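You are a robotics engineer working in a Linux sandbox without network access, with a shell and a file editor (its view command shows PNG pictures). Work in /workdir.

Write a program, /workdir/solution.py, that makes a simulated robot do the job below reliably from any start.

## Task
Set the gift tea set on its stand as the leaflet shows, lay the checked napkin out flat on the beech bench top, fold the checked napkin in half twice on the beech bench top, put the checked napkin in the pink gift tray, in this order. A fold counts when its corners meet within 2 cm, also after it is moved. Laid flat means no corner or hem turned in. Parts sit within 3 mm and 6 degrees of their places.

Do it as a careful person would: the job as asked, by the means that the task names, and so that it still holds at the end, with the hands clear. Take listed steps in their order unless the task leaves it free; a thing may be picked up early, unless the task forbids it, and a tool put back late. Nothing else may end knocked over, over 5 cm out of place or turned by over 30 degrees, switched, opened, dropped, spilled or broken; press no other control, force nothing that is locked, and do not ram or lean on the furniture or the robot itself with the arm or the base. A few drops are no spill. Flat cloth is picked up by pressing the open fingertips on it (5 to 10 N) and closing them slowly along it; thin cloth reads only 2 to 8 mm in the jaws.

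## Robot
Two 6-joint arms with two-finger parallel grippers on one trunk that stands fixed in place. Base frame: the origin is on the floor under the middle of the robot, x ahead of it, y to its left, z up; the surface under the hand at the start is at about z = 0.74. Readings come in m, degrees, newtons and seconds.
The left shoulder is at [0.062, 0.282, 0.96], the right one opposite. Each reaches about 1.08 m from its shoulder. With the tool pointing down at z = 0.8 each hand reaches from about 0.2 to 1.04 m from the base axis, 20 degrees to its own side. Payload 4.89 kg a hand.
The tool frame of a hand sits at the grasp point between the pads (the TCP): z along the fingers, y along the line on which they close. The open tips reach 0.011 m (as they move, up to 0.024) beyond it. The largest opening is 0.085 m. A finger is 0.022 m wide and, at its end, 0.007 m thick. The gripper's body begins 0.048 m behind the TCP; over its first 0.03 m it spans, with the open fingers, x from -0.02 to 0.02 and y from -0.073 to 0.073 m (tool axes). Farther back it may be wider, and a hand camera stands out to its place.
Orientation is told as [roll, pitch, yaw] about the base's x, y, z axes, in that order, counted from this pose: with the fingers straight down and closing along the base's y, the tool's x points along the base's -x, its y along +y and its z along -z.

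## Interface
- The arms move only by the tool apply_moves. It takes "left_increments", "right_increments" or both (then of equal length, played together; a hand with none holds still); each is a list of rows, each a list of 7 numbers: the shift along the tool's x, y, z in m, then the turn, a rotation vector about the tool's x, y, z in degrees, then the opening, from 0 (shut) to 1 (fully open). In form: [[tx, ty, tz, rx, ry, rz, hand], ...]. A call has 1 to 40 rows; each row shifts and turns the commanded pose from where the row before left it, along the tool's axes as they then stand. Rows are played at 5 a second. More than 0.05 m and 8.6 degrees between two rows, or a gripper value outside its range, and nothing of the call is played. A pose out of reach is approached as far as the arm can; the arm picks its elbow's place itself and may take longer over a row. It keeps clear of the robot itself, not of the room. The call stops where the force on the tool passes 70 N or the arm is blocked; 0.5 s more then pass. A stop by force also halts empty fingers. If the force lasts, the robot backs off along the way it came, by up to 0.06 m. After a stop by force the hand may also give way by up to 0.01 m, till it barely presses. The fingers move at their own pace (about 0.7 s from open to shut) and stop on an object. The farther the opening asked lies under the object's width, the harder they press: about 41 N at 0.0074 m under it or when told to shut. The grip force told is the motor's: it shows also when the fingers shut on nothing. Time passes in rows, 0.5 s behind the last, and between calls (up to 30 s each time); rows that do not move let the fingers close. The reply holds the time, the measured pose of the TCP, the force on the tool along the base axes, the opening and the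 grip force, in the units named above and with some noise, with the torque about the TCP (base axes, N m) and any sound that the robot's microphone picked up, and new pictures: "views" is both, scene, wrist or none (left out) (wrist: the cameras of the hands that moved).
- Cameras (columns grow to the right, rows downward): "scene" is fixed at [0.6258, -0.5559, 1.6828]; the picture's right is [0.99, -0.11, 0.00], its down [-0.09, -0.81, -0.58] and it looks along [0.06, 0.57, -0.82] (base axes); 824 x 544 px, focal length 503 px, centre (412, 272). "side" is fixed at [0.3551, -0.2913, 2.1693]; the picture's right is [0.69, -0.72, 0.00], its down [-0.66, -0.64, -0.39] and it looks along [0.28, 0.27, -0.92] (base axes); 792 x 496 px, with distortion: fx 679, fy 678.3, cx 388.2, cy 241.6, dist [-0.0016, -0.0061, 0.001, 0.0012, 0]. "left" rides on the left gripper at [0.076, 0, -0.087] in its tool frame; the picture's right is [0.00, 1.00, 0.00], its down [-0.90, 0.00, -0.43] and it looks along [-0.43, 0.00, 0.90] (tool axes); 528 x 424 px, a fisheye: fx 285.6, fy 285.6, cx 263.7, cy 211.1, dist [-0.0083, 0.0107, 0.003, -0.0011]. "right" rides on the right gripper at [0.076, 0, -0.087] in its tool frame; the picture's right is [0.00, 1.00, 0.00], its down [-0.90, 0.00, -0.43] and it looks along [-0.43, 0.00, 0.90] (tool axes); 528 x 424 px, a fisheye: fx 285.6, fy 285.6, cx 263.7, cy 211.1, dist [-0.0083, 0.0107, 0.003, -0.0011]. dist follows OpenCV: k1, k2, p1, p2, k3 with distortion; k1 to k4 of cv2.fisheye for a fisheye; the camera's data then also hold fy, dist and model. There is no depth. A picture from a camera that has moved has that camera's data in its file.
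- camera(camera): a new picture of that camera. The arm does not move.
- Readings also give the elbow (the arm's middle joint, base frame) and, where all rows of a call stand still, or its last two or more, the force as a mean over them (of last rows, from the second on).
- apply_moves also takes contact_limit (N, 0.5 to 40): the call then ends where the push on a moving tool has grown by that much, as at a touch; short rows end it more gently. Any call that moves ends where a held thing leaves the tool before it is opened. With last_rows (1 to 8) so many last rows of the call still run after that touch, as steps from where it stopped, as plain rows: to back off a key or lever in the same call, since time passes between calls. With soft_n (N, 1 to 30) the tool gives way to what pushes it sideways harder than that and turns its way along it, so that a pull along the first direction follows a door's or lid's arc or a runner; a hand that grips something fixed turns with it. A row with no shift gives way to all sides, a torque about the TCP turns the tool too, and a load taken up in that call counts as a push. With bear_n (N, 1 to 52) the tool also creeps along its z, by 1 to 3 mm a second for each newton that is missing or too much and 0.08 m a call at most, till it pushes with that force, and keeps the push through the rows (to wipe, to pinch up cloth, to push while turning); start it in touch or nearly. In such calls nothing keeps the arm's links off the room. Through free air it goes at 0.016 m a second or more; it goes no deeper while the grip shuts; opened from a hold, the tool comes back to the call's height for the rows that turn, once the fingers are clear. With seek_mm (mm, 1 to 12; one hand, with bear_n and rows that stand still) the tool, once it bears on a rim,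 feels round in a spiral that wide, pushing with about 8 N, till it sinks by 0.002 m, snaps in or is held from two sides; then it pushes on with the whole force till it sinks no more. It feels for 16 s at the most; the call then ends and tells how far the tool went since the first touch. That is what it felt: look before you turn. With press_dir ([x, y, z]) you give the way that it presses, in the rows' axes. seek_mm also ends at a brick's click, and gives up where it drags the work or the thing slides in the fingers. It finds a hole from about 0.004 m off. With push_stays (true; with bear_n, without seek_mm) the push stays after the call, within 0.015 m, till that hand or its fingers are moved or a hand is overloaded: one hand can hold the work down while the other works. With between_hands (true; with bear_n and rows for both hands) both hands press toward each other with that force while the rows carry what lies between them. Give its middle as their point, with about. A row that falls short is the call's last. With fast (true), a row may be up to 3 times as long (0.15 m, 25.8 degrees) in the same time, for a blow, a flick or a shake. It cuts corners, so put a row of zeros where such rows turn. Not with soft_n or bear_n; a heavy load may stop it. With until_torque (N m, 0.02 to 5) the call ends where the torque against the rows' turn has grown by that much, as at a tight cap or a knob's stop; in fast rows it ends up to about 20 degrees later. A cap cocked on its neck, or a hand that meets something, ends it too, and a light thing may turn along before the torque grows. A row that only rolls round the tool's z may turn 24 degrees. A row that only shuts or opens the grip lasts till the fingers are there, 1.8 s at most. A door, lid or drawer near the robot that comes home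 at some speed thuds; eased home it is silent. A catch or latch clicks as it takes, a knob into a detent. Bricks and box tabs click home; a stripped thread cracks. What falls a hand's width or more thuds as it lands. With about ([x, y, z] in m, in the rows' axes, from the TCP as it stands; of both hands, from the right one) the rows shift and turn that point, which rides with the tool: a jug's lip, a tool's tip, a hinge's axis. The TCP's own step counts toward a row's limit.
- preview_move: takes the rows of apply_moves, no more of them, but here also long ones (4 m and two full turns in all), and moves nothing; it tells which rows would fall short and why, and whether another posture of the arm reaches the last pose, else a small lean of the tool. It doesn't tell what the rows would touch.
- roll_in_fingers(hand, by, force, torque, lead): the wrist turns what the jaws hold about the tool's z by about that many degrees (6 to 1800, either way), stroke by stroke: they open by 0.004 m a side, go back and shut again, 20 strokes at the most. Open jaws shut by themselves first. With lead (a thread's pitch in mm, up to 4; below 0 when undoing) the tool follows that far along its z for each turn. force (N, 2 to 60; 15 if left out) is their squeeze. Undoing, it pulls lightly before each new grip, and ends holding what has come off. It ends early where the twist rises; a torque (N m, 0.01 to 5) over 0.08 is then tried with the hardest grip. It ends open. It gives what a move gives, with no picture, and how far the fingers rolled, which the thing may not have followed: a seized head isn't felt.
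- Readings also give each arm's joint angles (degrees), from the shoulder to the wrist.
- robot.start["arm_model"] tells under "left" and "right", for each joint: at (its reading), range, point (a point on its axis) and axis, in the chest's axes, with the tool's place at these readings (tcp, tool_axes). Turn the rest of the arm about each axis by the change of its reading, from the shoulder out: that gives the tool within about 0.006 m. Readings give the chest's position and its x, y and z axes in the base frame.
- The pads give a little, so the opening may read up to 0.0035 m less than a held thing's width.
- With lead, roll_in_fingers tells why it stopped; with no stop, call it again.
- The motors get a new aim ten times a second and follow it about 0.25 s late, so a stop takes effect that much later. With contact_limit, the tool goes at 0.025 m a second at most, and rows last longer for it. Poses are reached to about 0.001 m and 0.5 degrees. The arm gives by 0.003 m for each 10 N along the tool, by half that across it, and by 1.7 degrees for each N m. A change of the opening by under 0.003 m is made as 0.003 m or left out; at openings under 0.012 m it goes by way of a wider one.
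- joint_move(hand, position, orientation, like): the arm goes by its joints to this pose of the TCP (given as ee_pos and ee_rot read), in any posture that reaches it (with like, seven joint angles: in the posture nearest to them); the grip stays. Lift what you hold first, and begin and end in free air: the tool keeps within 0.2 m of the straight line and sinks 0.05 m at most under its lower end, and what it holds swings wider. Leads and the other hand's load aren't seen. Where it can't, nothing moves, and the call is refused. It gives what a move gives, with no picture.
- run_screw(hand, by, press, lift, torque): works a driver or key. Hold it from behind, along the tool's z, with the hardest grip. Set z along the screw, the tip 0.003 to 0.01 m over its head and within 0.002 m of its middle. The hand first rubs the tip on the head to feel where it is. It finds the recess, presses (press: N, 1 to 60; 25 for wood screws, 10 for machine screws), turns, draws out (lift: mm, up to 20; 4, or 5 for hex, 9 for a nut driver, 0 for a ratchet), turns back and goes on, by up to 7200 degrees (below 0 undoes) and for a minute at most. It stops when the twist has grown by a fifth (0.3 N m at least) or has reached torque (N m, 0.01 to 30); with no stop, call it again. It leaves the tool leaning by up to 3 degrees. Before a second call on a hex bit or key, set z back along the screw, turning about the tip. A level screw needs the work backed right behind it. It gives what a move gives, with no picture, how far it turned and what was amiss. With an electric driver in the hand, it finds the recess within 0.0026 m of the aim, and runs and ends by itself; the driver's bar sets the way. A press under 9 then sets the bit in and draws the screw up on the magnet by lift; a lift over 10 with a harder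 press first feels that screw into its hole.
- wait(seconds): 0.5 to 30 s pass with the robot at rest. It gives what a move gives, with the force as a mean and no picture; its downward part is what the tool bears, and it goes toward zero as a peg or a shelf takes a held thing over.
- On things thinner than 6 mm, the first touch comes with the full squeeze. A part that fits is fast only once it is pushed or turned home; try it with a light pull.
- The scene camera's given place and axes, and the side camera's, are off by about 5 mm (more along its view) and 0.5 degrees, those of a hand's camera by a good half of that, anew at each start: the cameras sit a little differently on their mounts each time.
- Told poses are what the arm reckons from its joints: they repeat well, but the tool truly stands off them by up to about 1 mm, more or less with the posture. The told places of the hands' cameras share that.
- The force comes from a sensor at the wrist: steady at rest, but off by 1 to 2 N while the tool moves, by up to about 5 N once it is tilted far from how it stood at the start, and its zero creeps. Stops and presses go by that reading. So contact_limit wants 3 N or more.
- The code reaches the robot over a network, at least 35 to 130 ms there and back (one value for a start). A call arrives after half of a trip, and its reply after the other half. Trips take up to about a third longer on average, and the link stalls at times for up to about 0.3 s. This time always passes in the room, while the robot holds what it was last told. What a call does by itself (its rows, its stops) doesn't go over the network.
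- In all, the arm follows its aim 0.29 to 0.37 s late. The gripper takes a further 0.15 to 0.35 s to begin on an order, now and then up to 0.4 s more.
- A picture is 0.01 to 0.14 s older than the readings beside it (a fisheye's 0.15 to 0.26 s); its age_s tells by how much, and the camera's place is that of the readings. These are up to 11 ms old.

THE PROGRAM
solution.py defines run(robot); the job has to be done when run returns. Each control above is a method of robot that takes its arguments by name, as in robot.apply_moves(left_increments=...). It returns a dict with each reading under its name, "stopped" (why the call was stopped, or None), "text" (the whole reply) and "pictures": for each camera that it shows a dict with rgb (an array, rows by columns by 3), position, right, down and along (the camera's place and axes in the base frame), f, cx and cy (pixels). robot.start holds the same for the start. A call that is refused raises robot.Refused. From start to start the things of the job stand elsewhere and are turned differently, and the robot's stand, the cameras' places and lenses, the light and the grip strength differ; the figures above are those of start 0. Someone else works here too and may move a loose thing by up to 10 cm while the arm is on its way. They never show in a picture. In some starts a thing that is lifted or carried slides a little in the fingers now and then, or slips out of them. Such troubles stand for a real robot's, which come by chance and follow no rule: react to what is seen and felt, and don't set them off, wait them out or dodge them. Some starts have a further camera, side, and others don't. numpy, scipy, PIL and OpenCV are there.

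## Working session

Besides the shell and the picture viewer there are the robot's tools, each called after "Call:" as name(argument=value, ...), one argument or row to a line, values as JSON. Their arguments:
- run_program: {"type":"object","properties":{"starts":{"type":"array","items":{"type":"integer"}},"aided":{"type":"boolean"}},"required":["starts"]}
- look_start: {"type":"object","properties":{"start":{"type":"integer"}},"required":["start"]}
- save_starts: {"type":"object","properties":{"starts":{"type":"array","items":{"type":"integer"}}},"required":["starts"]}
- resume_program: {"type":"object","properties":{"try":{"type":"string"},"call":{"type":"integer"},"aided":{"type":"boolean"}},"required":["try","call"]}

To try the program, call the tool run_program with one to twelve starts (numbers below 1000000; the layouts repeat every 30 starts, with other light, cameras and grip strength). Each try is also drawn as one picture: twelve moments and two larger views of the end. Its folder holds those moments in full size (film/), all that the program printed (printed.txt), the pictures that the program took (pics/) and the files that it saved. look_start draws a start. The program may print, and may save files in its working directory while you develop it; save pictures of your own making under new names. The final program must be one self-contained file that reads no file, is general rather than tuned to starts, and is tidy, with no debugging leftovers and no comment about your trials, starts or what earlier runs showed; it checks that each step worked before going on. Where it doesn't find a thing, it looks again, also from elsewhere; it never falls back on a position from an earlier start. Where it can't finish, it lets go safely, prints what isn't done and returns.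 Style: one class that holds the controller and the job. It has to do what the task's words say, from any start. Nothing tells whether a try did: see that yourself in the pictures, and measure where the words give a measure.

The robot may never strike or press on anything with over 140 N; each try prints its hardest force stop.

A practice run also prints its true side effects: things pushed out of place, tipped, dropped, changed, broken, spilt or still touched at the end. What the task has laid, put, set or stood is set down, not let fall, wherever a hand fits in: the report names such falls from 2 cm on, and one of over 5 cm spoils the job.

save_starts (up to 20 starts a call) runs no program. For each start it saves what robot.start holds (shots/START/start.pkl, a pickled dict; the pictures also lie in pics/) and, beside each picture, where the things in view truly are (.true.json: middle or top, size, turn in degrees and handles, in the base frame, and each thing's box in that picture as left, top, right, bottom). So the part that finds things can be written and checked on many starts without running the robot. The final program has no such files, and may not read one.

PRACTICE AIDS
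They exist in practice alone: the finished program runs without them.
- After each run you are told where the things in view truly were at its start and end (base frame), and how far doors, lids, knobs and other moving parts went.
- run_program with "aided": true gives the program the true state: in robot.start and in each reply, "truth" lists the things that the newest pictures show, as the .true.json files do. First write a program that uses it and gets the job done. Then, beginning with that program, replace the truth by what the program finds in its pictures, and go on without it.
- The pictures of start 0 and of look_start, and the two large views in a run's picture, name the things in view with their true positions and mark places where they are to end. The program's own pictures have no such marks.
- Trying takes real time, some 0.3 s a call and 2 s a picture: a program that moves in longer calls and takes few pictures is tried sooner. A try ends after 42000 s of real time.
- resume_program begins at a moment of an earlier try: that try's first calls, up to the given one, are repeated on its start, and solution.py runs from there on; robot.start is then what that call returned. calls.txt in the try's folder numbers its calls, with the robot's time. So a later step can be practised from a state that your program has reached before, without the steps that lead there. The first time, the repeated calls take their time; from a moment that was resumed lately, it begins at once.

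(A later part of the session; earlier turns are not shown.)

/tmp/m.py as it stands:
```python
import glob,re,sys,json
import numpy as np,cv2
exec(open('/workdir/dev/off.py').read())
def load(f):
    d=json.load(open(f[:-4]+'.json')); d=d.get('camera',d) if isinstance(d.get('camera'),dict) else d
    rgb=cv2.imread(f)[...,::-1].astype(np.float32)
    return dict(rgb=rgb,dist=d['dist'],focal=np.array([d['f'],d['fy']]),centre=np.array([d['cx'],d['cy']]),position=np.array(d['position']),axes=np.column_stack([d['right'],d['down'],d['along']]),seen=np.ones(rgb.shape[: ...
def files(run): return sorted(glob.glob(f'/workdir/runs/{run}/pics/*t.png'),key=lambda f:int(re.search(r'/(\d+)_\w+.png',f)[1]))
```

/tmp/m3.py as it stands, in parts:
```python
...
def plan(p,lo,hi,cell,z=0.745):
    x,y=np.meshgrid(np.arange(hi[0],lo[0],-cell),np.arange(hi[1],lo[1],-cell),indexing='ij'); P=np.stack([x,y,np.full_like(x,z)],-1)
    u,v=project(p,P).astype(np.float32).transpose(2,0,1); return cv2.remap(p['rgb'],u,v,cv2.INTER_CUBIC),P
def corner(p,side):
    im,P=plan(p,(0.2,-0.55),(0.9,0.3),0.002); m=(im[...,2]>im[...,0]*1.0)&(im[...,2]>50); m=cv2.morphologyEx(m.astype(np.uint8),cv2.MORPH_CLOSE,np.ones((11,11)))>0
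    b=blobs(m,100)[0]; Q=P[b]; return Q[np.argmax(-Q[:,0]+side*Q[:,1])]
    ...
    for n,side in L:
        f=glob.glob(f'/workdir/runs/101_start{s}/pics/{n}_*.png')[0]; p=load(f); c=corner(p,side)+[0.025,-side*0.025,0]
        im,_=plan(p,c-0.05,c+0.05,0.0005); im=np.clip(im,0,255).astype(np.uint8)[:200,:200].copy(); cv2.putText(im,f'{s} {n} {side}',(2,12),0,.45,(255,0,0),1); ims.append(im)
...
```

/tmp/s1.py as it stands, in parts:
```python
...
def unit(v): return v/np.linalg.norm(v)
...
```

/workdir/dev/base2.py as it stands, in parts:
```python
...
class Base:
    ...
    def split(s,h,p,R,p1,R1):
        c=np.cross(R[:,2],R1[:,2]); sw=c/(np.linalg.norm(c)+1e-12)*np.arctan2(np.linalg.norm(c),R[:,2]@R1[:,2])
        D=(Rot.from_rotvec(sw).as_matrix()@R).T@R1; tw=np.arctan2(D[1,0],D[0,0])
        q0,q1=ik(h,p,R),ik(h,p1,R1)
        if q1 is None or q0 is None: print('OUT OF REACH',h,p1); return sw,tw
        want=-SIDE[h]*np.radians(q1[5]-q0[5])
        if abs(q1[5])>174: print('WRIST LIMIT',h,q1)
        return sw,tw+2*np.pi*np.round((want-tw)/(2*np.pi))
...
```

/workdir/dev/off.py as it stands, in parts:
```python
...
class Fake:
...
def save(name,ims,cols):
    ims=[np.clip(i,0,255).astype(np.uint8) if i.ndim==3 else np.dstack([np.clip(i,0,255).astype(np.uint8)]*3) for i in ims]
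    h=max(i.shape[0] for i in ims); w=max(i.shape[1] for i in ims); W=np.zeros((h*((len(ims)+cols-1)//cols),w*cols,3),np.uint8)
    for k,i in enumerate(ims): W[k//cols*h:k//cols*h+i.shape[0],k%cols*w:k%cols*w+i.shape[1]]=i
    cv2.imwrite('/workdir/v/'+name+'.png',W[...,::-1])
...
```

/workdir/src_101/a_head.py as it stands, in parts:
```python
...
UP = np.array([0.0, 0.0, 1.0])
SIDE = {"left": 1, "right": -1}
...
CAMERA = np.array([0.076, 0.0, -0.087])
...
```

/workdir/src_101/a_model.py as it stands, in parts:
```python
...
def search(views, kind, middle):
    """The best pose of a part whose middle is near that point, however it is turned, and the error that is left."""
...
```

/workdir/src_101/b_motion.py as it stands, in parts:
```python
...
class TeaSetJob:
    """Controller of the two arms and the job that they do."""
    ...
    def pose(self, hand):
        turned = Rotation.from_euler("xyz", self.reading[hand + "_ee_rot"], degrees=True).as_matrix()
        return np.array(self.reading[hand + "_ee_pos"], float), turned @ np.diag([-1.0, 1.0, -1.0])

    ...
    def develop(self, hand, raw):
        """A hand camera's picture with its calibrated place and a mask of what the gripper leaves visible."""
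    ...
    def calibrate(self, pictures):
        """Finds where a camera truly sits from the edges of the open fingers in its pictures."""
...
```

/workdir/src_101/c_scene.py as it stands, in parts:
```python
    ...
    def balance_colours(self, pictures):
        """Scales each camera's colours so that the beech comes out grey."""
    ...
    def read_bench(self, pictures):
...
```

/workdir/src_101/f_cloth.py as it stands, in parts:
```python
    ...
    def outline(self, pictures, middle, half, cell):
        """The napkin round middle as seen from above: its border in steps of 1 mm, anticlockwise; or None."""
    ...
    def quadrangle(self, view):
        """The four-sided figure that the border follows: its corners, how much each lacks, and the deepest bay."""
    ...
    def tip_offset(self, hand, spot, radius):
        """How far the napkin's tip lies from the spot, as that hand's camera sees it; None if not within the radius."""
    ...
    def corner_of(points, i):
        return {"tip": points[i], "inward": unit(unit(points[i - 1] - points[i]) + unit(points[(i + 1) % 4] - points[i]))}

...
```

View /workdir/v/a.png

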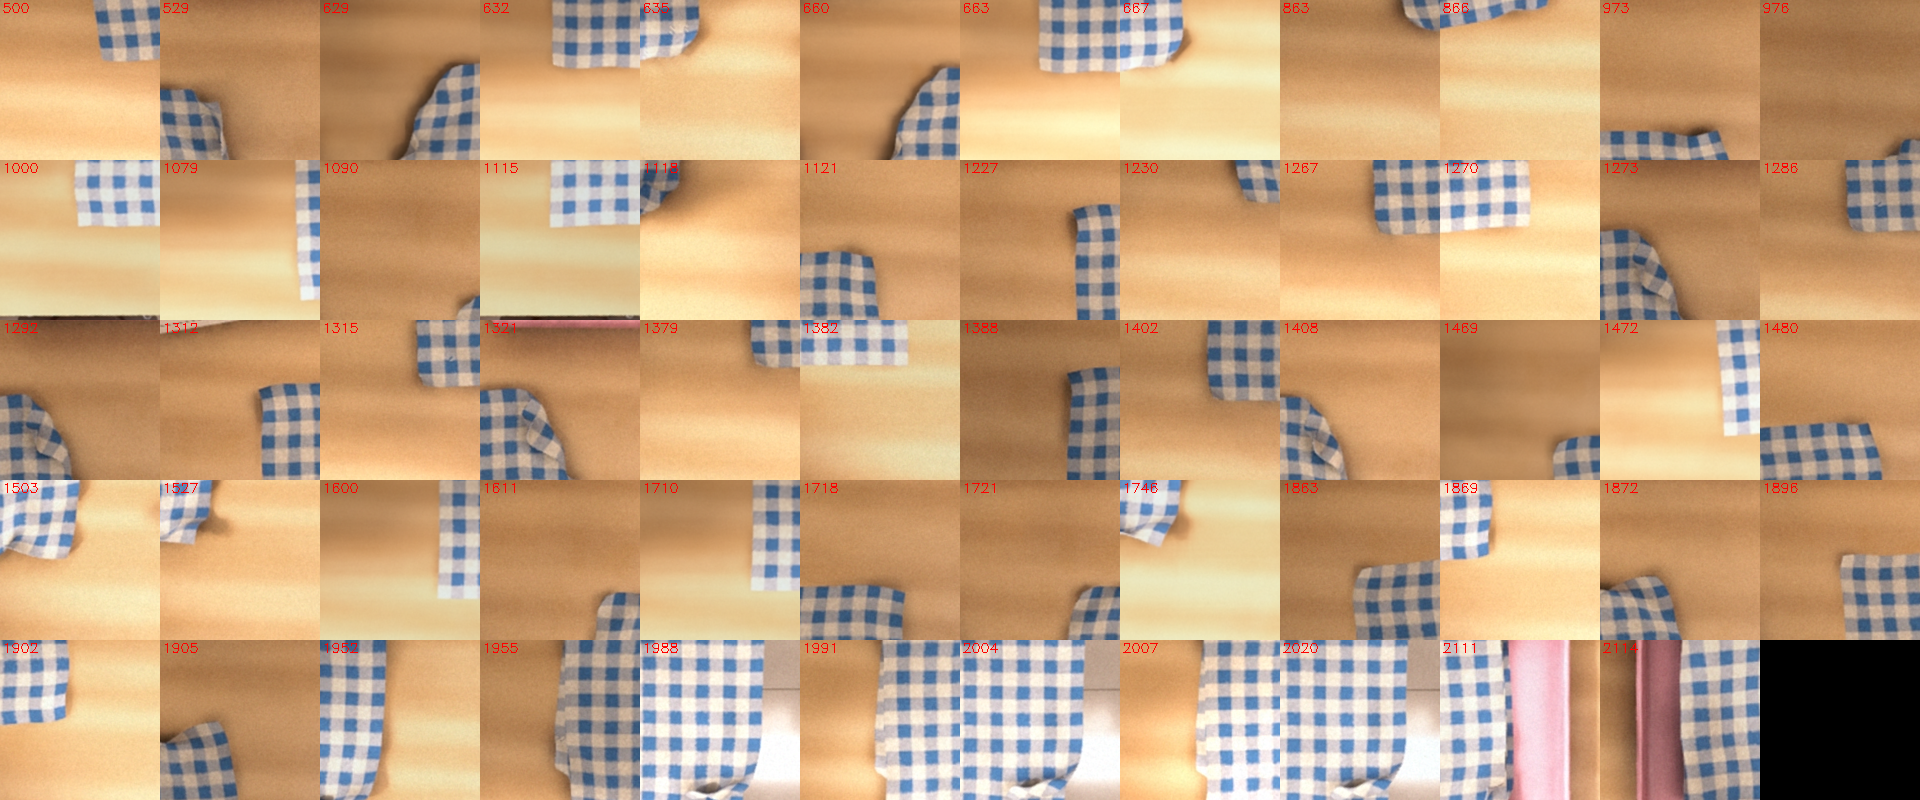

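```bash
cd /workdir && for d in runs/101_*; do echo $d $(ls -lt --time-style=+%H:%M $d/pics | sed -n 2p | awk '{print $6}') $(ls -l --time-style=+%H:%M $d/calls.txt | awk '{print $6}'); done; sed -n 1,34p src/c_scene.py; ls runs/101_start180/pics | grep png | sort -n | head -12 | tr '\n' ' '; cat start0/pics/000_right.json; grep -h " offset " runs/100_*/log.txt | tail -4
```

```text
runs/101_start180 00:00 00:00
runs/101_start181 00:00 00:00
runs/101_start182 00:00 00:00
runs/101_start183 00:00 00:00
runs/101_start184 00:00 00:00
runs/101_start185 00:00 00:00
runs/101_start186 00:00 00:00
runs/101_start187 00:00 00:00
runs/101_start188 00:00 00:00
runs/101_start189 00:00 00:00
runs/101_start190 00:00 00:00
runs/101_start191 00:00 00:00

    # ------------------------------------------------------------------ the bench and what is on it

    def overview(self, shift=0.0):
        """Four pictures that cover the near part of the bench."""
        pictures = []
        for x, tilt in ((0.43, 0), (0.76, 20)):
            targets = {"left": np.array([x, 0.33 + shift, BENCH]), "right": np.array([x, -0.22 + shift, BENCH])}
            self.travel({hand: self.viewpoint(targets[hand], 0.42, 180, tilt) for hand in SIDE}, 1.0)
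            pictures += [self.shoot(hand) for hand in SIDE]
        return pictures

    def balance_colours(self, pictures):
        """Scales each camera's colours so that the beech comes out grey."""
        for hand in SIDE:
            own = [picture for picture in pictures if picture["hand"] == hand]
            image, seen, _ = self.plan_view(own, (0.46, 0.2 * SIDE[hand] - 0.15), (0.85, 0.2 * SIDE[hand] + 0.4), 0.005)
            ratios = np.log((image[seen] + 1) / (image[seen][:, 1:2] + 1))
            warm = ratios[:, 2] < np.median(ratios[:, 2]) + 0.1
            gains = np.exp(-np.median(ratios[warm], 0)).astype(np.float32)
            self.balance[hand] = self.balance[hand] * gains
            for picture in own:
                picture["rgb"] = picture["rgb"] * gains

    def survey(self):
        for shift in SHIFTS:
            pictures = self.overview(shift)
            self.balance_colours(pictures)
            for hand in SIDE:
                self.calibrate([picture for picture in pictures if picture["hand"] == hand])
            if self.read_bench(pictures):
                return pictures
        raise Trouble("the bench, the stand or the tray was not found")

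000_left.png 000_right.png 000_scene.png 000_side.png 003_left.png 004_right.png 008_left.png 009_right.png 016_left.png 019_left.png 023_left.png 026_left.png {"position": [0.4588, -0.1666, 1.0926], "right": [-0.0006, 1.0, 0.0014], "down": [0.9019, -0.0001, 0.4318], "along": [0.4318, 0.0015, -0.9019], "f": 285.6, "cx": 263.7, "cy": 211.1, "fy": 285.6, "dist": [-0.0083, 0.0107, 0.003, -0.0011], "model": "fisheye", "age_s": 0.212}475.0 #418 offset right [-0.0051  0.0121  0.    ] [ 0.6847 -0.3088  0.742 ]
475.0 #419 offset left [-0.0009 -0.0001  0.    ] [ 0.6982 -0.011   0.742 ]
490.4 #428 offset right [-0.0043 -0.0012  0.    ] [ 0.4026 -0.2856  0.742 ]
490.4 #429 offset left [-0.0064  0.0032  0.    ] [ 0.4143 -0.0057  0.742 ]
```

```bash
cd /workdir && cat > /tmp/rp.py <<'EOF'
exec(open('/tmp/m3.py').read().split('sets=')[0])
st=pickle.load(open('/workdir/shots/0/start.pkl','rb')); j0=TeaSetJob(Fake(st)); r0=st['pictures']['right']; CAX=j0.pose('right')[1].T@np.column_stack([r0['right'],r0['down'],r0['along']])
def dev(j,f,opening=0.085):
    d=json.load(open(f[:-4]+'.json')); hand='left' if 'left' in f else 'right'; A=np.column_stack([d['right'],d['down'],d['along']])@CAX.T
    j.reading={**j.reading,hand+'_ee_pos':np.array(d['position'])-A@CAMERA,hand+'_ee_rot':Rotation.from_matrix(A@np.diag([-1.,1,-1])).as_euler('xyz',degrees=True),hand+'_opening':opening}
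    p=j.develop(hand,{**d,'rgb':cv2.imread(f)[...,::-1]}); p['n']=num(f); return p
def num(f): return int(f.split('/')[-1].split('_')[0])
def setup(run):
    F=[f for f in files(run) if num(f)>0]; j=TeaSetJob(Fake(dict(st)))
    try: j.__dict__.update(pickle.load(open(f'/tmp/{run}.pkl','rb')))
    except FileNotFoundError:
        P=[dev(j,f) for f in F[:4]]; j.balance_colours(P)
        for h in SIDE: j.calibrate([p for p in P if p['hand']==h])
        j.read_bench(P); pickle.dump({k:v for k,v in j.__dict__.items() if k in('mount','balance','front','right_edge')},open(f'/tmp/{run}.pkl','wb'))
    return j,F
TeaSetJob.log=lambda s,*a:None
def kind(f):
    d=json.load(open(f[:-4]+'.json')); A=np.column_stack([d['right'],d['down'],d['along']])@CAX.T; ray=A@[-0.259,0,0.966]; D=(0.742-d['position'][2])/ray[2]
    return ('C' if abs(D-0.22)<0.004 else 'F' if D>0.3 else 'n'),np.array(d['position'])+D*ray
EOF
cat > /tmp/r1.py <<'EOF'
exec(open('/tmp/rp.py').read())
ims=[]
for s in (180,181,183,184,185,186,187,188,189,190,191):
    j,F=setup(f'101_start{s}'); K=[kind(f) for f in F]; T=''.join(k[0] for k in K); m=list(re.finditer('nnnnF+CC',T))[-1]; a=m.start()+2; e=m.end()
    flat=T[:m.start()].rfind('CCC'); P=[dev(j,f) for f in F[flat-1:flat+3]]; mid=np.mean([k[1] for k in K[flat-1:flat+3]],0); q0=j.quadrangle(j.outline(P,mid,0.25,0.0008))
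    P=[dev(j,f) for f in F[e-2:e]]; mid=(K[e-2][1]+K[e-1][1])/2; q=j.quadrangle(j.outline(P,mid,0.25,0.0008))
    def show(q):
        pts=q['points']; k=np.argmax((pts+np.roll(pts,-1,0))[:,0]); return np.round(np.roll(q['sides'],-k)*1000,1),np.round(np.roll(q['lack'],-k)*1000)
    e2=T.find('CC',e); P2=[dev(j,f) for f in F[e2:e2+2]]; q2=j.quadrangle(j.outline(P2,(K[e2][1]+K[e2+1][1])/2,0.25,0.0008))
    print(s,T[m.start():],'flat',*show(q0),'fold',*show(q),'edge',*show(q2))
    g=T.find('CCF',e); g=T.rfind('CCFFF',e,len(T)-12)+2
    for side in (-1,1):
        c=q0['points'][np.argmax(q0['points']@[-1,side,0])]+[0.015,-side*0.015,0]
        fa=[f for f in F[a:a+2] if ('left' in f)==(side>0)][0]; fc=min(range(e-2,e),key=lambda i:-side*K[i][1][1])
        last=[i for i in range(len(F)) if T[i]=='F' and 'right' in F[i]]
        for f,cc in ((fa,c),(F[a+2],c),(F[fc],c),(F[e],c)):
            im,_=plan(load(f),cc-0.05,cc+0.05,0.0005); im=np.clip(im,0,255).astype(np.uint8)[:200,:200].copy(); im[::40,::4]=im[::4,::40]=(255,255,0); cv2.putText(im,f'{s} '+f.split('/')[-1][:-4],(2,12),0,.45,(255,0,0),1); ims.append(im[:180])
        if side<0:
            cc=corner(load(F[g]),1)+[.02,-.02,0]; ims.append(plan(load(F[g]),cc-0.05,cc+0.05,0.0005)[0][:180,:200])
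save('a',ims,9)
EOF
OMP_NUM_THREADS=1 python3 /tmp/r1.py
```

```text
180 nnnnFFCCFFCCFFFFFFFFFFFFFnnn flat [297.7 297.7 292.6 289.3] [2. 6. 1. 0.] fold [298.2 147.8 297.3 145.7] [ 2.  4. 10. 13.] edge [270.8 147.6 264.7 147.1] [0. 3. 1. 0.]
181 nnnnFFCCFFCCFFFFFFFFFFFFFnnn flat [292.8 291.  294.4 291.7] [12. 12.  5.  6.] fold [298.6 144.7 292.5 147. ] [ 4.  2. 11.  9.] edge [259.9 144.3 259.8 146.7] [2. 1. 1. 0.]
183 nnnnFFCCFFCCFFFFFFFFFFFFFnnn flat [297.2 295.7 293.3 293.3] [1. 8. 1. 6.] fold [294.1 144.3 307.1 153.4] [ 5.  2. 13. 17.] edge [266.3 144.2 266.7 153. ] [5. 2. 7. 0.]
184 nnnnFFCCFFCCFFFFFFFFFFFFFnnn flat [292.4 289.1 294.9 292.2] [1. 6. 2. 4.] fold [299.5 148.8 301.9 151.2] [ 1.  6. 10. 18.] edge [268.4 148.2 266.3 150.8] [1. 5. 2. 0.]
185 nnnnFFCCFFCCFFFFFFFFFFFFFnnn flat [295.9 290.  290.6 295. ] [4. 6. 8. 5.] fold [294.7 146.5 292.8 152.3] [ 5.  2. 12. 15.] edge [259.  147.6 260.7 150.4] [3. 1. 3. 0.]
186 nnnnFFCCFFFCCFFFFFFFFFFFFFnnn flat [296.8 294.9 292.  287.1] [0. 3. 6. 7.] fold [297.4 143.  294.9 154.1] [ 4.  2. 17. 13.] edge [265.2 144.9 268.  152.4] [ 1.  1. 13.  0.]
187 nnnnFFCCFFCCFFFFFFFFFFFFFnnn flat [293.3 292.8 294.2 291.5] [ 4. 10.  4.  5.] fold [296.4 146.  302.8 150.6] [ 1.  6. 14. 14.] edge [272.3 147.4 270.6 150.7] [1. 5. 8. 0.]
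188 nnnnFFCCFFCCFFFFFFFFFFFFFnnn flat [294.4 290.8 295.2 291.6] [0. 3. 1. 2.] fold [297.5 146.8 294.2 150.7] [ 3.  1. 10.  9.] edge [261.9 147.7 262.7 148.2] [0. 2. 4. 0.]
189 nnnnFFCCFFCCFFFFFFFFFFFFFnnn flat [291.  293.3 292.4 289.1] [5. 1. 9. 1.] fold [297.6 145.5 296.4 146.1] [ 3.  3.  8. 11.] edge [265.2 145.1 269.7 144.9] [1. 2. 3. 0.]
190 nnnnFFCCFFCCFFFFFFFFFFFFFnnn flat [296.2 291.5 295.2 296.2] [9. 6. 4. 4.] fold [296.9 145.8 292.5 148.6] [ 5.  2. 12.  5.] edge [262.6 148.4 263.4 146.9] [2. 2. 1. 0.]
191 nnnnFFCCFFFCCFFFFFFFFFFFFFnnn flat [292.8 294.2 297.4 294.1] [4. 1. 6. 7.] fold [298.2 146.6 297.1 145.6] [ 3.  1. 12. 10.] edge [265.7 147.9 267.4 145.5] [1. 1. 3. 0.]
```

View /workdir/v/a.png

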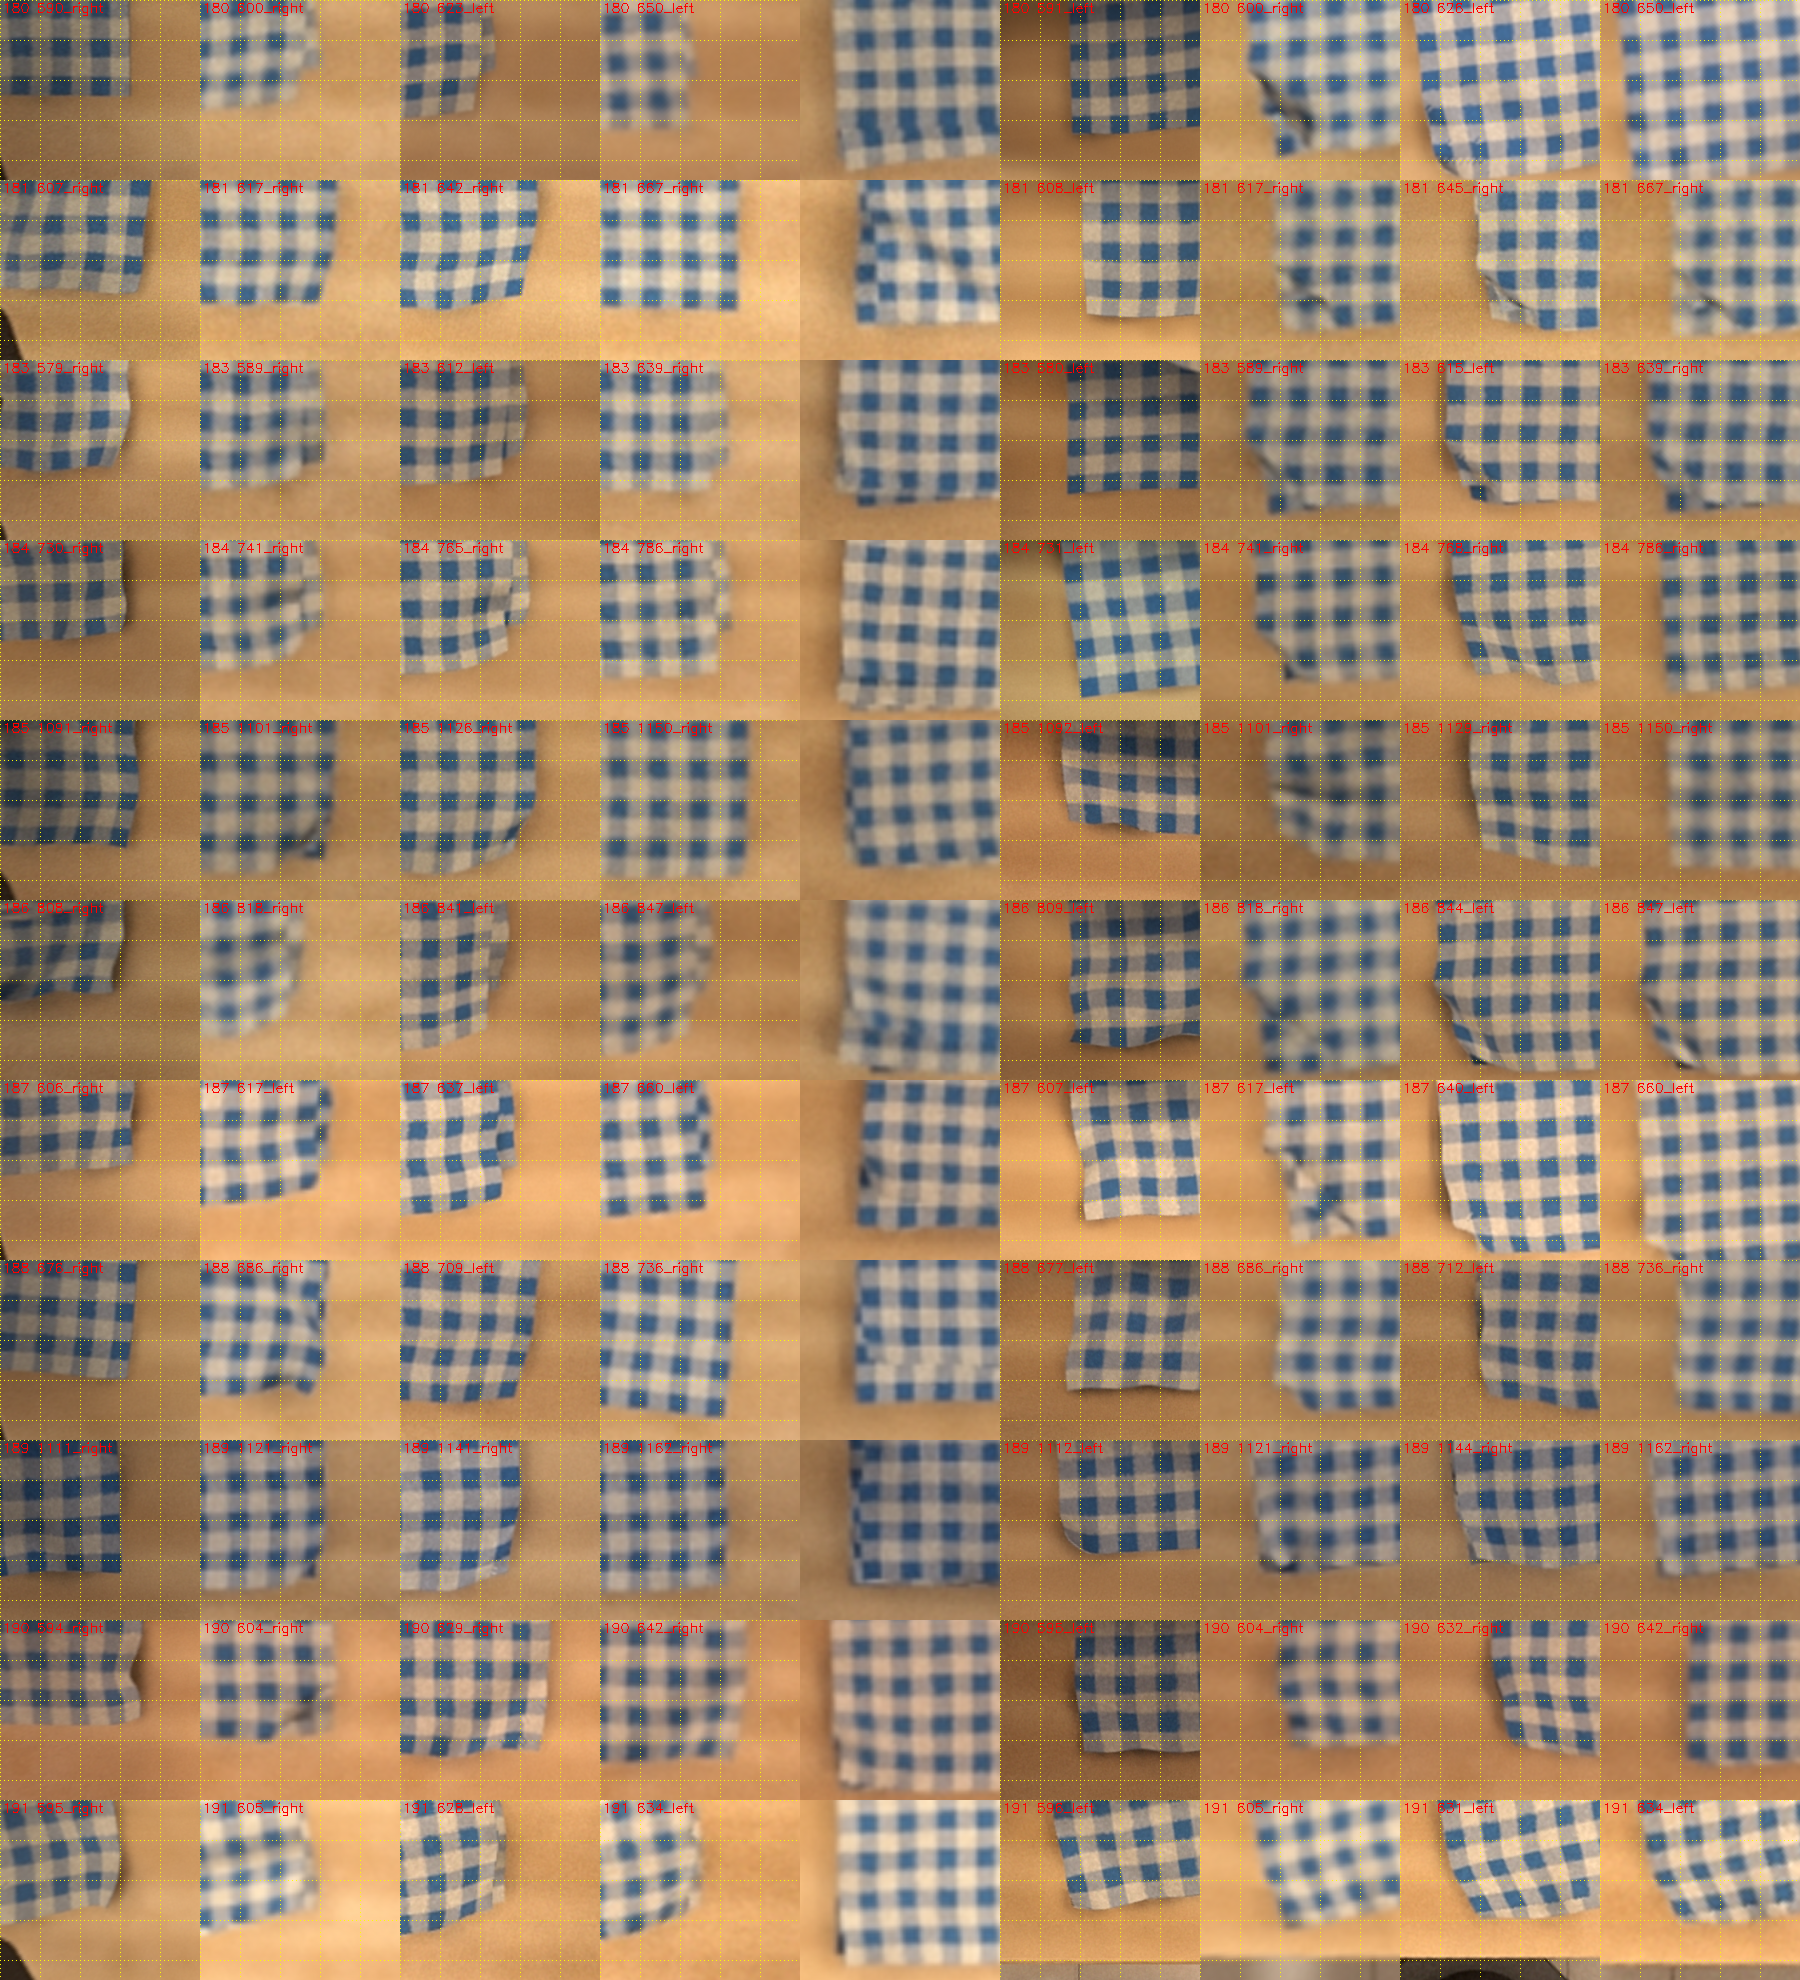

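```bash
cd /workdir && cat > /tmp/r2.py <<'EOF'
exec(open('/tmp/rp.py').read())
import ast
R=[]
def vec(t): return np.array([float(x) for x in re.findall(r'-?[\d.]+(?:e-?\d+)?',t)])
for f in sorted(glob.glob('runs/100_*/log.txt')+glob.glob('runs/08*/log.txt')+glob.glob('runs/07[3-9]*/log.txt')):
    seqs=[];cur=None
    for l in open(f):
        m=re.search(r'NAP (\w+) (\[\[.*?\]\])',l)
        if m:
            if m[1]=='flat': cur={'off':{},'poff':{},'wid':None}; seqs.append(cur)
            if cur is not None and m[1]!='close': cur[m[1]]=np.array(ast.literal_eval(m[2]),float)
        elif cur is not None and ' offset ' in l and 'aim' not in cur:
            h=l.split()[3]; cur['off' if 'pinched' in cur else 'poff'][h]=vec(l.split(h)[1])[:3]*1000
        elif cur is not None and ' aimed ' in l: cur['aimed']=l.split()[-1]
    for s in seqs:
        if 'settled' not in s or 'aim' not in s: continue
        up=np.argsort(-s['aim'][:,2])[:2]; up=up[np.argsort(s['aim'][up,1])]
        lo=[[j for j in ((i+1)%4,(i-1)%4) if j not in up][0] for i in up]
        back=unit((s['flat'][up]-s['flat'][lo]).sum(0)*[1,1,0]); left=np.cross(UP,back)
        k='stretched' if 'stretched' in s else 'settled'; d=s[k][lo]-s[k][up]
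        o=[s['off'].get(h,np.full(3,np.nan)) for h in ('right','left')]
        dr=s['aim'][lo]-s['flat'][lo]; dp=s['pinched'][lo]-s['flat'][lo]
        R.append((f[5:17].strip('/lo'),s.get('aimed','?')[0],[o[0]@back,o[1]@back,o[0]@left,o[1]@left],list(d@back),list(d@left),[*(dr@back),*(dr@left)],[*(dp@back),*(dp@left)]))
fin={180:(23,-2),181:(1,-5),183:(8,-6),184:(19,0),185:(4,20),186:(25,-3),187:(17,3),188:(21,10),189:(0,3),190:(3,2),191:(3,2)}
for s in fin:
    j,F=setup(f'101_start{s}'); K=[kind(f) for f in F]; T=''.join(k[0] for k in K); m=list(re.finditer('nnnnF+CC',T))[-1]; a=m.start()+2
    flat=T[:m.start()].rfind('CCC'); P=[dev(j,f) for f in F[flat-1:flat+3]]; mid=np.mean([k[1] for k in K[flat-1:flat+3]],0); pts=j.quadrangle(j.outline(P,mid,0.25,0.0008))['points']
    c=sorted((np.roll(pts,-e,0) for e in range(4)),key=lambda c:(c[3]-c[0])[0])[0]; back=unit(c[0]-c[3]); left=np.cross(UP,back); o=[]
    for h,i in (('right',3),('left',2)):
        t=j.corner_of(c,i); t['tip']=t['tip']+0.008*t['inward']+0.003*back; p=dev(j,[f for f in F[a:a+2] if h in f][0],0.002); j.shoot=lambda h:p
        v=j.tip_offset(h,t,0.028); o.append(np.full(3,np.nan) if v is None else v*1000)
    R.append((f'101_start{s}','?',[o[0]@back,o[1]@back,o[0]@left,o[1]@left],list(fin[s]),[0,0],[0]*4,[0]*4))
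pickle.dump(R,open('/tmp/R.pkl','wb'))
for n,t,o,x,y,dr,dp in R: print(n,t,np.round(o),'a %.0f dy %.0f'%((o[0]-o[1])/2,(o[2]+o[3])/2),'| x',np.round(x),'s %.0f m %.0f'%((x[0]-x[1])/2,np.mean(x)),'y',np.round(y),'drift',np.round(dr),'pinch',np.round(dp))
EOF
OMP_NUM_THREADS=1 python3 /tmp/r2.py | tr -s ' ' | tr -d '.'
```

```text
075_start60 T [ 4 -5 3 5] a 5 dy 4 | x [ 3 -23] s 13 m -10 y [ 7 13] drift [9 1 1 0] pinch [ 6 9 1 -1]
075_start60 T [ 4 -7 5 -0] a 5 dy 2 | x [-11 -13] s 1 m -12 y [2 4] drift [ 5 0 -3 -5] pinch [ 5 3 -3 -5]
075_start62 T [3 2 4 3] a 1 dy 3 | x [ 4 -10] s 7 m -3 y [2 9] drift [ 7 8 0 -1] pinch [ 7 10 0 -1]
075_start65 T [ 5 1 6 -0] a 2 dy 3 | x [ 1 -0] s 1 m 0 y [-2 4] drift [ 7 4 -1 -3] pinch [ 7 5 -1 -3]
075_start65 T [4 8 4 4] a -2 dy 4 | x [ 9 -12] s 10 m -1 y [ 1 -2] drift [ 7 1 -2 -3] pinch [ 6 3 -2 -4]
075_start66 T [ 8 1 4 -1] a 4 dy 1 | x [ 3 -16] s 10 m -6 y [-3 9] drift [10 -1 -3 -4] pinch [ 8 4 -4 -4]
075_start67 T [ 2 2 2 -3] a 0 dy -0 | x [ 1 -4] s 3 m -2 y [3 6] drift [ 4 5 -1 -1] pinch [ 6 5 -1 -1]
075_start67 T [ 5 -0 7 1] a 3 dy 4 | x [ 13 -21] s 17 m -4 y [-0 11] drift [ 6 4 -1 -0] pinch [ 6 7 -1 -1]
075_start68 T [-7 3 -0 -3] a -5 dy -1 | x [-4 -3] s -0 m -4 y [ 0 -1] drift [-2 8 1 -0] pinch [5 7 1 1]
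075_start68 T [ 10 -10 15 5] a 10 dy 10 | x [ -0 -35] s 17 m -18 y [ -9 -13] drift [ 14 -18 1 -2] pinch [ 7 5 -1 -1]
075_start68 T [ 7 1 2 -6] a 3 dy -2 | x [ 0 -1] s 0 m -0 y [ 0 -1] drift [ 7 4 -2 -3] pinch [ 7 5 -2 -3]
075_start69 T [ 2 6 2 -3] a -2 dy -1 | x [ 6 19] s -6 m 12 y [-1 6] drift [ 2 7 -0 0] pinch [ 4 6 -0 1]
075_start69 T [ 3 -1 2 2] a 2 dy 2 | x [ 2 -7] s 5 m -3 y [-1 5] drift [ 7 1 -1 -1] pinch [ 5 4 -1 -2]
075_start72 T [-2 6 2 -4] a -4 dy -1 | x [-9 1] s -5 m -4 y [-7 -3] drift [-0 8 1 -1] pinch [5 6 1 0]
075_start73 T [-2 3 4 1] a -2 dy 3 | x [-0 -1] s 0 m -1 y [-2 -2] drift [ 0 13 5 4] pinch [ 6 12 4 4]
075_start73 T [-6 -2 -2 -2] a -2 dy -2 | x [-2 -2] s -0 m -2 y [-7 -6] drift [ 5 5 1 -1] pinch [ 6 6 -0 -1]
075_start74 T [10 -5 10 5] a 8 dy 7 | x [ 9 -4] s 7 m 2 y [0 1] drift [12 -4 2 2] pinch [7 4 1 2]
075_start74 T [ 6 -2 7 5] a 4 dy 6 | x [ 1 -8] s 5 m -3 y [-6 4] drift [6 4 0 0] pinch [6 5 1 0]
075_start75 T [-4 4 -3 3] a -4 dy -0 | x [-1 4] s -2 m 1 y [-0 2] drift [ 4 10 -2 -2] pinch [ 6 9 -2 -1]
075_start75 T [9 5 9 2] a 2 dy 5 | x [ 8 -8] s 8 m 0 y [-7 -1] drift [ 7 11 -1 -1] pinch [ 8 9 -1 -1]
075_start76 T [4 1 2 5] a 1 dy 3 | x [7 1] s 3 m 4 y [-2 -6] drift [ 9 11 -0 -1] pinch [ 9 11 -0 -1]
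075_start76 T [ -2 13 3 -11] a -7 dy -4 | x [-19 -38] s 9 m -29 y [-27 5] drift [-5 14 3 2] pinch [5 9 3 3]
077_start102 T [ 8 -6 9 -1] a 7 dy 4 | x [13 -8] s 11 m 3 y [-5 -2] drift [13 -5 0 -2] pinch [10 6 1 -1]
077_start109 T [-2 -6 -2 -1] a 2 dy -2 | x [-5 4] s -5 m -1 y [-7 -2] drift [ 6 2 -2 -3] pinch [ 6 4 -2 -3]
077_start109 T [ 2 -1 1 0] a 1 dy 1 | x [ 7 -10] s 8 m -1 y [-4 -4] drift [ 8 3 2 -3] pinch [ 6 7 0 -2]
077_start109 T [ 2 8 6 -3] a -3 dy 2 | x [-9 4] s -6 m -2 y [3 2] drift [7 8 4 3] pinch [7 9 4 3]
077_start109 T [ 4 3 4 -3] a 0 dy 0 | x [ -1 -14] s 7 m -7 y [-4 -0] drift [ 7 2 -3 -3] pinch [ 7 5 -3 -3]
077_start110 T [ 8 1 8 -5] a 3 dy 1 | x [14 -2] s 8 m 6 y [-11 -3] drift [12 4 -1 -2] pinch [ 9 9 -2 -2]
077_start111 T [ 3 0 -4 -0] a 1 dy -2 | x [7 1] s 3 m 4 y [-6 -6] drift [ 7 5 -2 -2] pinch [ 7 8 -2 -3]
077_start117 T [ 7 -0 11 -2] a 3 dy 4 | x [ 7 -4] s 6 m 2 y [-5 1] drift [ 8 2 -0 -2] pinch [ 6 5 -2 -2]
077_start90 T [ 3 1 3 -2] a 1 dy 0 | x [-2 -3] s 1 m -3 y [-5 -8] drift [ 6 5 1 -1] pinch [ 6 6 1 -1]
077_start92 T [ 2 -5 2 2] a 3 dy 2 | x [ 9 -3] s 6 m 3 y [-6 -2] drift [ 5 4 1 -1] pinch [ 5 8 1 -1]
077_start95 T [ 2 -4 -4 3] a 3 dy -0 | x [16 3] s 6 m 9 y [-3 1] drift [4 4 1 1] pinch [4 5 1 1]
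077_start96 T [10 3 5 -2] a 3 dy 2 | x [12 2] s 5 m 7 y [-4 -4] drift [10 1 0 -2] pinch [ 5 7 -1 -3]
077_start99 T [ 3 13 0 -5] a -5 dy -3 | x [ 2 -5] s 3 m -1 y [-1 -1] drift [ 8 4 -1 -2] pinch [ 8 4 -1 -2]
084_start123 T [16 -2 9 1] a 9 dy 5 | x [23 7] s 8 m 15 y [-8 1] drift [13 -2 4 2] pinch [7 6 1 1]
084_start127 T [ 3 -0 13 -2] a 2 dy 5 | x [ 3 -3] s 3 m 0 y [ 1 -4] drift [ 5 4 1 -1] pinch [ 4 7 1 -2]
084_start128 T [ 8 -7 6 -0] a 7 dy 3 | x [12 -6] s 9 m 3 y [-10 -4] drift [ 9 -4 -1 -3] pinch [ 5 5 -1 -2]
084_start130 T [-1 3 -1 1] a -2 dy 0 | x [-5 -3] s -1 m -4 y [-6 -2] drift [ 3 5 -2 -2] pinch [ 6 5 -1 -2]
084_start134 T [10 -9 -6 4] a 9 dy -1 | x [15 3] s 6 m 9 y [-8 2] drift [12 -4 -2 -2] pinch [ 8 3 -1 -1]
084_start135 T [-6 3 -2 -3] a -4 dy -3 | x [3 1] s 1 m 2 y [-0 -4] drift [ 2 7 2 -0] pinch [ 4 6 -1 -0]
084_start136 F [ 2 -13 -2 9] a 8 dy 4 | x [ -5 -26] s 10 m -15 y [-3 18] drift [10 -9 1 -0] pinch [5 5 1 1]
084_start137 T [-0 -5 -3 5] a 2 dy 1 | x [ 5 -1] s 3 m 2 y [-4 -3] drift [10 -1 1 -1] pinch [ 7 8 0 -1]
084_start139 T [11 2 3 -2] a 5 dy 0 | x [ 2 -2] s 2 m -0 y [-0 -5] drift [11 1 -1 -2] pinch [10 5 -1 -2]
084_start140 T [-8 4 15 -2] a -6 dy 7 | x [ 3 -3] s 3 m -0 y [-3 -3] drift [ 0 8 2 -0] pinch [ 5 4 3 -0]
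084_start144 T [ 1 0 0 -0] a 0 dy 0 | x [ 1 -0] s 0 m 0 y [-5 -5] drift [ 5 2 -0 -2] pinch [ 5 2 -0 -2]
100_start150 T [-4 3 -3 0] a -3 dy -1 | x [-12 -0] s -6 m -6 y [-10 -1] drift [5 7 3 1] pinch [9 7 2 1]
100_start153 T [-2 1 0 2] a -2 dy 1 | x [-11 2] s -7 m -5 y [-10 -2] drift [ 4 4 1 -1] pinch [ 4 5 1 -1]
100_start154 F [-2 -3 -8 -2] a 0 dy -5 | x [-2 3] s -3 m 0 y [-8 -7] drift [ 6 3 1 -2] pinch [ 6 4 1 -2]
100_start156 T [-1 -3 0 7] a 1 dy 4 | x [14 4] s 5 m 9 y [ 0 12] drift [8 4 1 1] pinch [ 6 10 1 1]
100_start157 T [ 2 -8 7 4] a 5 dy 6 | x [-5 -6] s 1 m -6 y [ 5 10] drift [13 -2 1 -1] pinch [ 7 6 -0 -3]
100_start162 T [-2 -1 1 0] a -1 dy 1 | x [8 3] s 3 m 6 y [-4 -2] drift [ 7 5 -1 -2] pinch [ 6 6 -1 -2]
100_start164 T [ 1 1 0 10] a -0 dy 5 | x [22 4] s 9 m 13 y [-16 -5] drift [8 8 2 1] pinch [ 7 12 1 -1]
100_start164 T [5 1 0 0] a 2 dy 0 | x [11 2] s 4 m 6 y [-3 -3] drift [11 5 -0 -0] pinch [ 9 11 -0 -0]
100_start166 T [ 1 -1 -1 3] a 1 dy 1 | x [ 9 -2] s 6 m 4 y [-10 -2] drift [3 6 2 0] pinch [5 6 1 0]
100_start167 T [ 3 1 -0 -2] a 1 dy -1 | x [-1 -3] s 1 m -2 y [-2 -0] drift [ 6 2 -4 -4] pinch [ 6 4 -4 -4]
100_start169 T [ 1 -3 3 -2] a 2 dy 1 | x [-3 -9] s 3 m -6 y [8 2] drift [ 3 4 -0 -2] pinch [ 5 3 1 -2]
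100_start170 T [-1 2 -7 -2] a -1 dy -5 | x [ 4 -0] s 2 m 2 y [-1 -1] drift [ 7 5 -0 -1] pinch [10 5 -1 -1]
100_start177 T [-4 -7 -1 3] a 1 dy 1 | x [ 3 -2] s 2 m 0 y [ 2 -0] drift [ 6 5 -2 -5] pinch [ 5 7 -2 -5]
101_start180 ? [10 -7 -2 4] a 9 dy 1 | x [23 -2] s 12 m 10 y [0 0] drift [0 0 0 0] pinch [0 0 0 0]
101_start181 ? [ 0 -5 -1 -4] a 3 dy -3 | x [ 1 -5] s 3 m -2 y [0 0] drift [0 0 0 0] pinch [0 0 0 0]
101_start183 ? [ 5 -10 6 9] a 8 dy 7 | x [ 8 -6] s 7 m 1 y [0 0] drift [0 0 0 0] pinch [0 0 0 0]
101_start184 ? [ 8 -15 -1 1] a 12 dy -0 | x [19 0] s 10 m 10 y [0 0] drift [0 0 0 0] pinch [0 0 0 0]
101_start185 ? [-6 6 1 2] a -6 dy 2 | x [ 4 20] s -8 m 12 y [0 0] drift [0 0 0 0] pinch [0 0 0 0]
101_start186 ? [ 9 -14 8 8] a 12 dy 8 | x [25 -3] s 14 m 11 y [0 0] drift [0 0 0 0] pinch [0 0 0 0]
101_start187 ? [ 12 -14 -0 -1] a 13 dy -1 | x [17 3] s 7 m 10 y [0 0] drift [0 0 0 0] pinch [0 0 0 0]
101_start188 ? [-3 -5 -2 4] a 1 dy 1 | x [21 10] s 6 m 16 y [0 0] drift [0 0 0 0] pinch [0 0 0 0]
101_start189 ? [-6 1 -1 -1] a -3 dy -1 | x [0 3] s -2 m 2 y [0 0] drift [0 0 0 0] pinch [0 0 0 0]
101_start190 ? [ 3 -2 -6 -2] a 2 dy -4 | x [3 2] s 0 m 2 y [0 0] drift [0 0 0 0] pinch [0 0 0 0]
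101_start191 ? [ 6 2 6 -0] a 2 dy 3 | x [3 2] s 0 m 2 y [0 0] drift [0 0 0 0] pinch [0 0 0 0]
```

```bash
cd /workdir && python3 - <<'EOF'
import pickle,numpy as np
R=[r for r in pickle.load(open('/tmp/R.pkl','rb')) if r[1]!='F' and min(r[3])>-20]
for name,S in (('all',R),('recent',[r for r in R if r[0]>'077'])):
    o=np.array([r[2] for r in S]); x=np.array([r[3] for r in S]); a=(o[:,0]-o[:,1])/2; dy=o[:,2:].mean(1); mx=o[:,:2].mean(1); wy=o[:,2]-o[:,3]; s=(x[:,0]-x[:,1])/2; m=x.mean(1)
    def fit(y,*X):
        A=np.column_stack([np.ones(len(y)),*X]); c=np.linalg.lstsq(A,y,rcond=None)[0]; r=y-A@c; return np.round(c,2),np.round(np.sqrt(np.diag(np.linalg.inv(A.T@A)))*r.std(),2),round(y.std(),1),round(r.std(),1)
    print(name,len(S),'means',a.mean(),dy.mean(),mx.mean(),wy.mean(),s.mean(),m.mean()); print(' s',fit(s,a,dy)); print(' m',fit(m,np.abs(a),mx,wy))
EOF
grep -n "def carriable" -A10 src/*.py | cut -c1-170; grep -n "def follow" -A10 src/*.py | cut -c1-170;  grep -n "def pinch_poses" -A8 src/*.py | cut -c1-170; grep -n "TIME_LIMIT" src/*.py
```

```text
all 64 means 1.7689729131574756 1.347088716852289 0.9563580573884503 1.6897108442122124 3.212449728214688 1.8000143379547784
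 s (array([1.56, 0.64, 0.39]), array([0.5 , 0.11, 0.16]), np.float64(4.8), np.float64(3.5))
 m (array([-0.39,  0.71,  0.33, -0.4 ]), array([1.04, 0.22, 0.23, 0.12]), np.float64(5.8), np.float64(5.1))
recent 46 means 2.2158200937784955 1.1648949183702975 0.49177737618014467 1.2097559433979679 3.499977912680462 2.9502517968608277
 s (array([1.65, 0.68, 0.29]), array([0.59, 0.12, 0.19]), np.float64(4.8), np.float64(3.5))
 m (array([ 0.28,  0.78,  0.33, -0.37]), array([1.1 , 0.22, 0.26, 0.12]), np.float64(5.7), np.float64(4.8))
src/e_tray.py:72:    def carriable(self, stations):
src/e_tray.py-73-        """Whether the way is free and the tools roll the short way round on it."""
src/e_tray.py-74-        return self.passable([stations[0], *stations]) and all(
src/e_tray.py-75-            abs(turns(hand, a[hand], b[hand])[1]) < 175 for a, b in zip(stations, stations[1:]) for hand in b)
src/f_cloth.py:210:    def follow(self, stations, step=0.03):
src/f_cloth.py-211-        self.move({hand: [self.to(*station[hand]) for station in stations] for hand in stations[0]}, step)
src/f_cloth.py-212-
src/f_cloth.py-213-    @staticmethod
src/f_cloth.py-214-    def release(station, back=0.045):
src/f_cloth.py-215-        """Stations by which leaning hands lift the upper finger off the cloth and draw the lower one out from under it."""
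src/f_cloth.py-216-        return [{hand: (p + 0.015 * np.sign(axes[2, 1]) * axes[:, 1] - out * unit(level(axes[:, 2])) + up * UP, axes)
src/f_cloth.py-217-                 for hand, (p, axes) in station.items()} for out, up in ((0, 0), (back, 0.003), (back, 0.045))]
src/f_cloth.py-218-
src/f_cloth.py-219-    def let_go(self, station, retreat, back=0.045):
src/f_cloth.py-220-        """Opens the hands that stand at the station, and withdraws them to the retreat."""
src/f_cloth.py:144:    def pinch_poses(self, spot, axes):
src/f_cloth.py-145-        """Poses above the spot, with the fingers down astride the napkin's border, and with them shut."""
src/f_cloth.py-146-        half = GATHER / 2 + 0.003
src/f_cloth.py-147-        down = self.touching(level(spot["tip"] + (GATHER - half) * spot["inward"], BENCH + 0.004), axes, 2 * half / JAWS)
src/f_cloth.py-148-        return (down[0] + 0.08 * UP, axes), down, (down[0] + (half - 0.006) * spot["inward"], axes)
src/f_cloth.py-149-
src/f_cloth.py-150-    def pinch_ways(self, hand, spot, leans=(0, 20, -20)):
src/f_cloth.py-151-        """Tool axes with which that hand can pinch there; to peel off a top layer, the outer finger stands lower."""
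src/f_cloth.py-152-        sides = [s * np.cross(UP, spot["inward"]) for s in (1, -1)]
src/a_head.py:42:TIME_LIMIT = 5000
src/f_cloth.py:440:            if troubles > 8 or self.reading["time_s"] > TIME_LIMIT:
src/h_job.py:13:                if len(failures) == 14 or self.reading["time_s"] > TIME_LIMIT:
```

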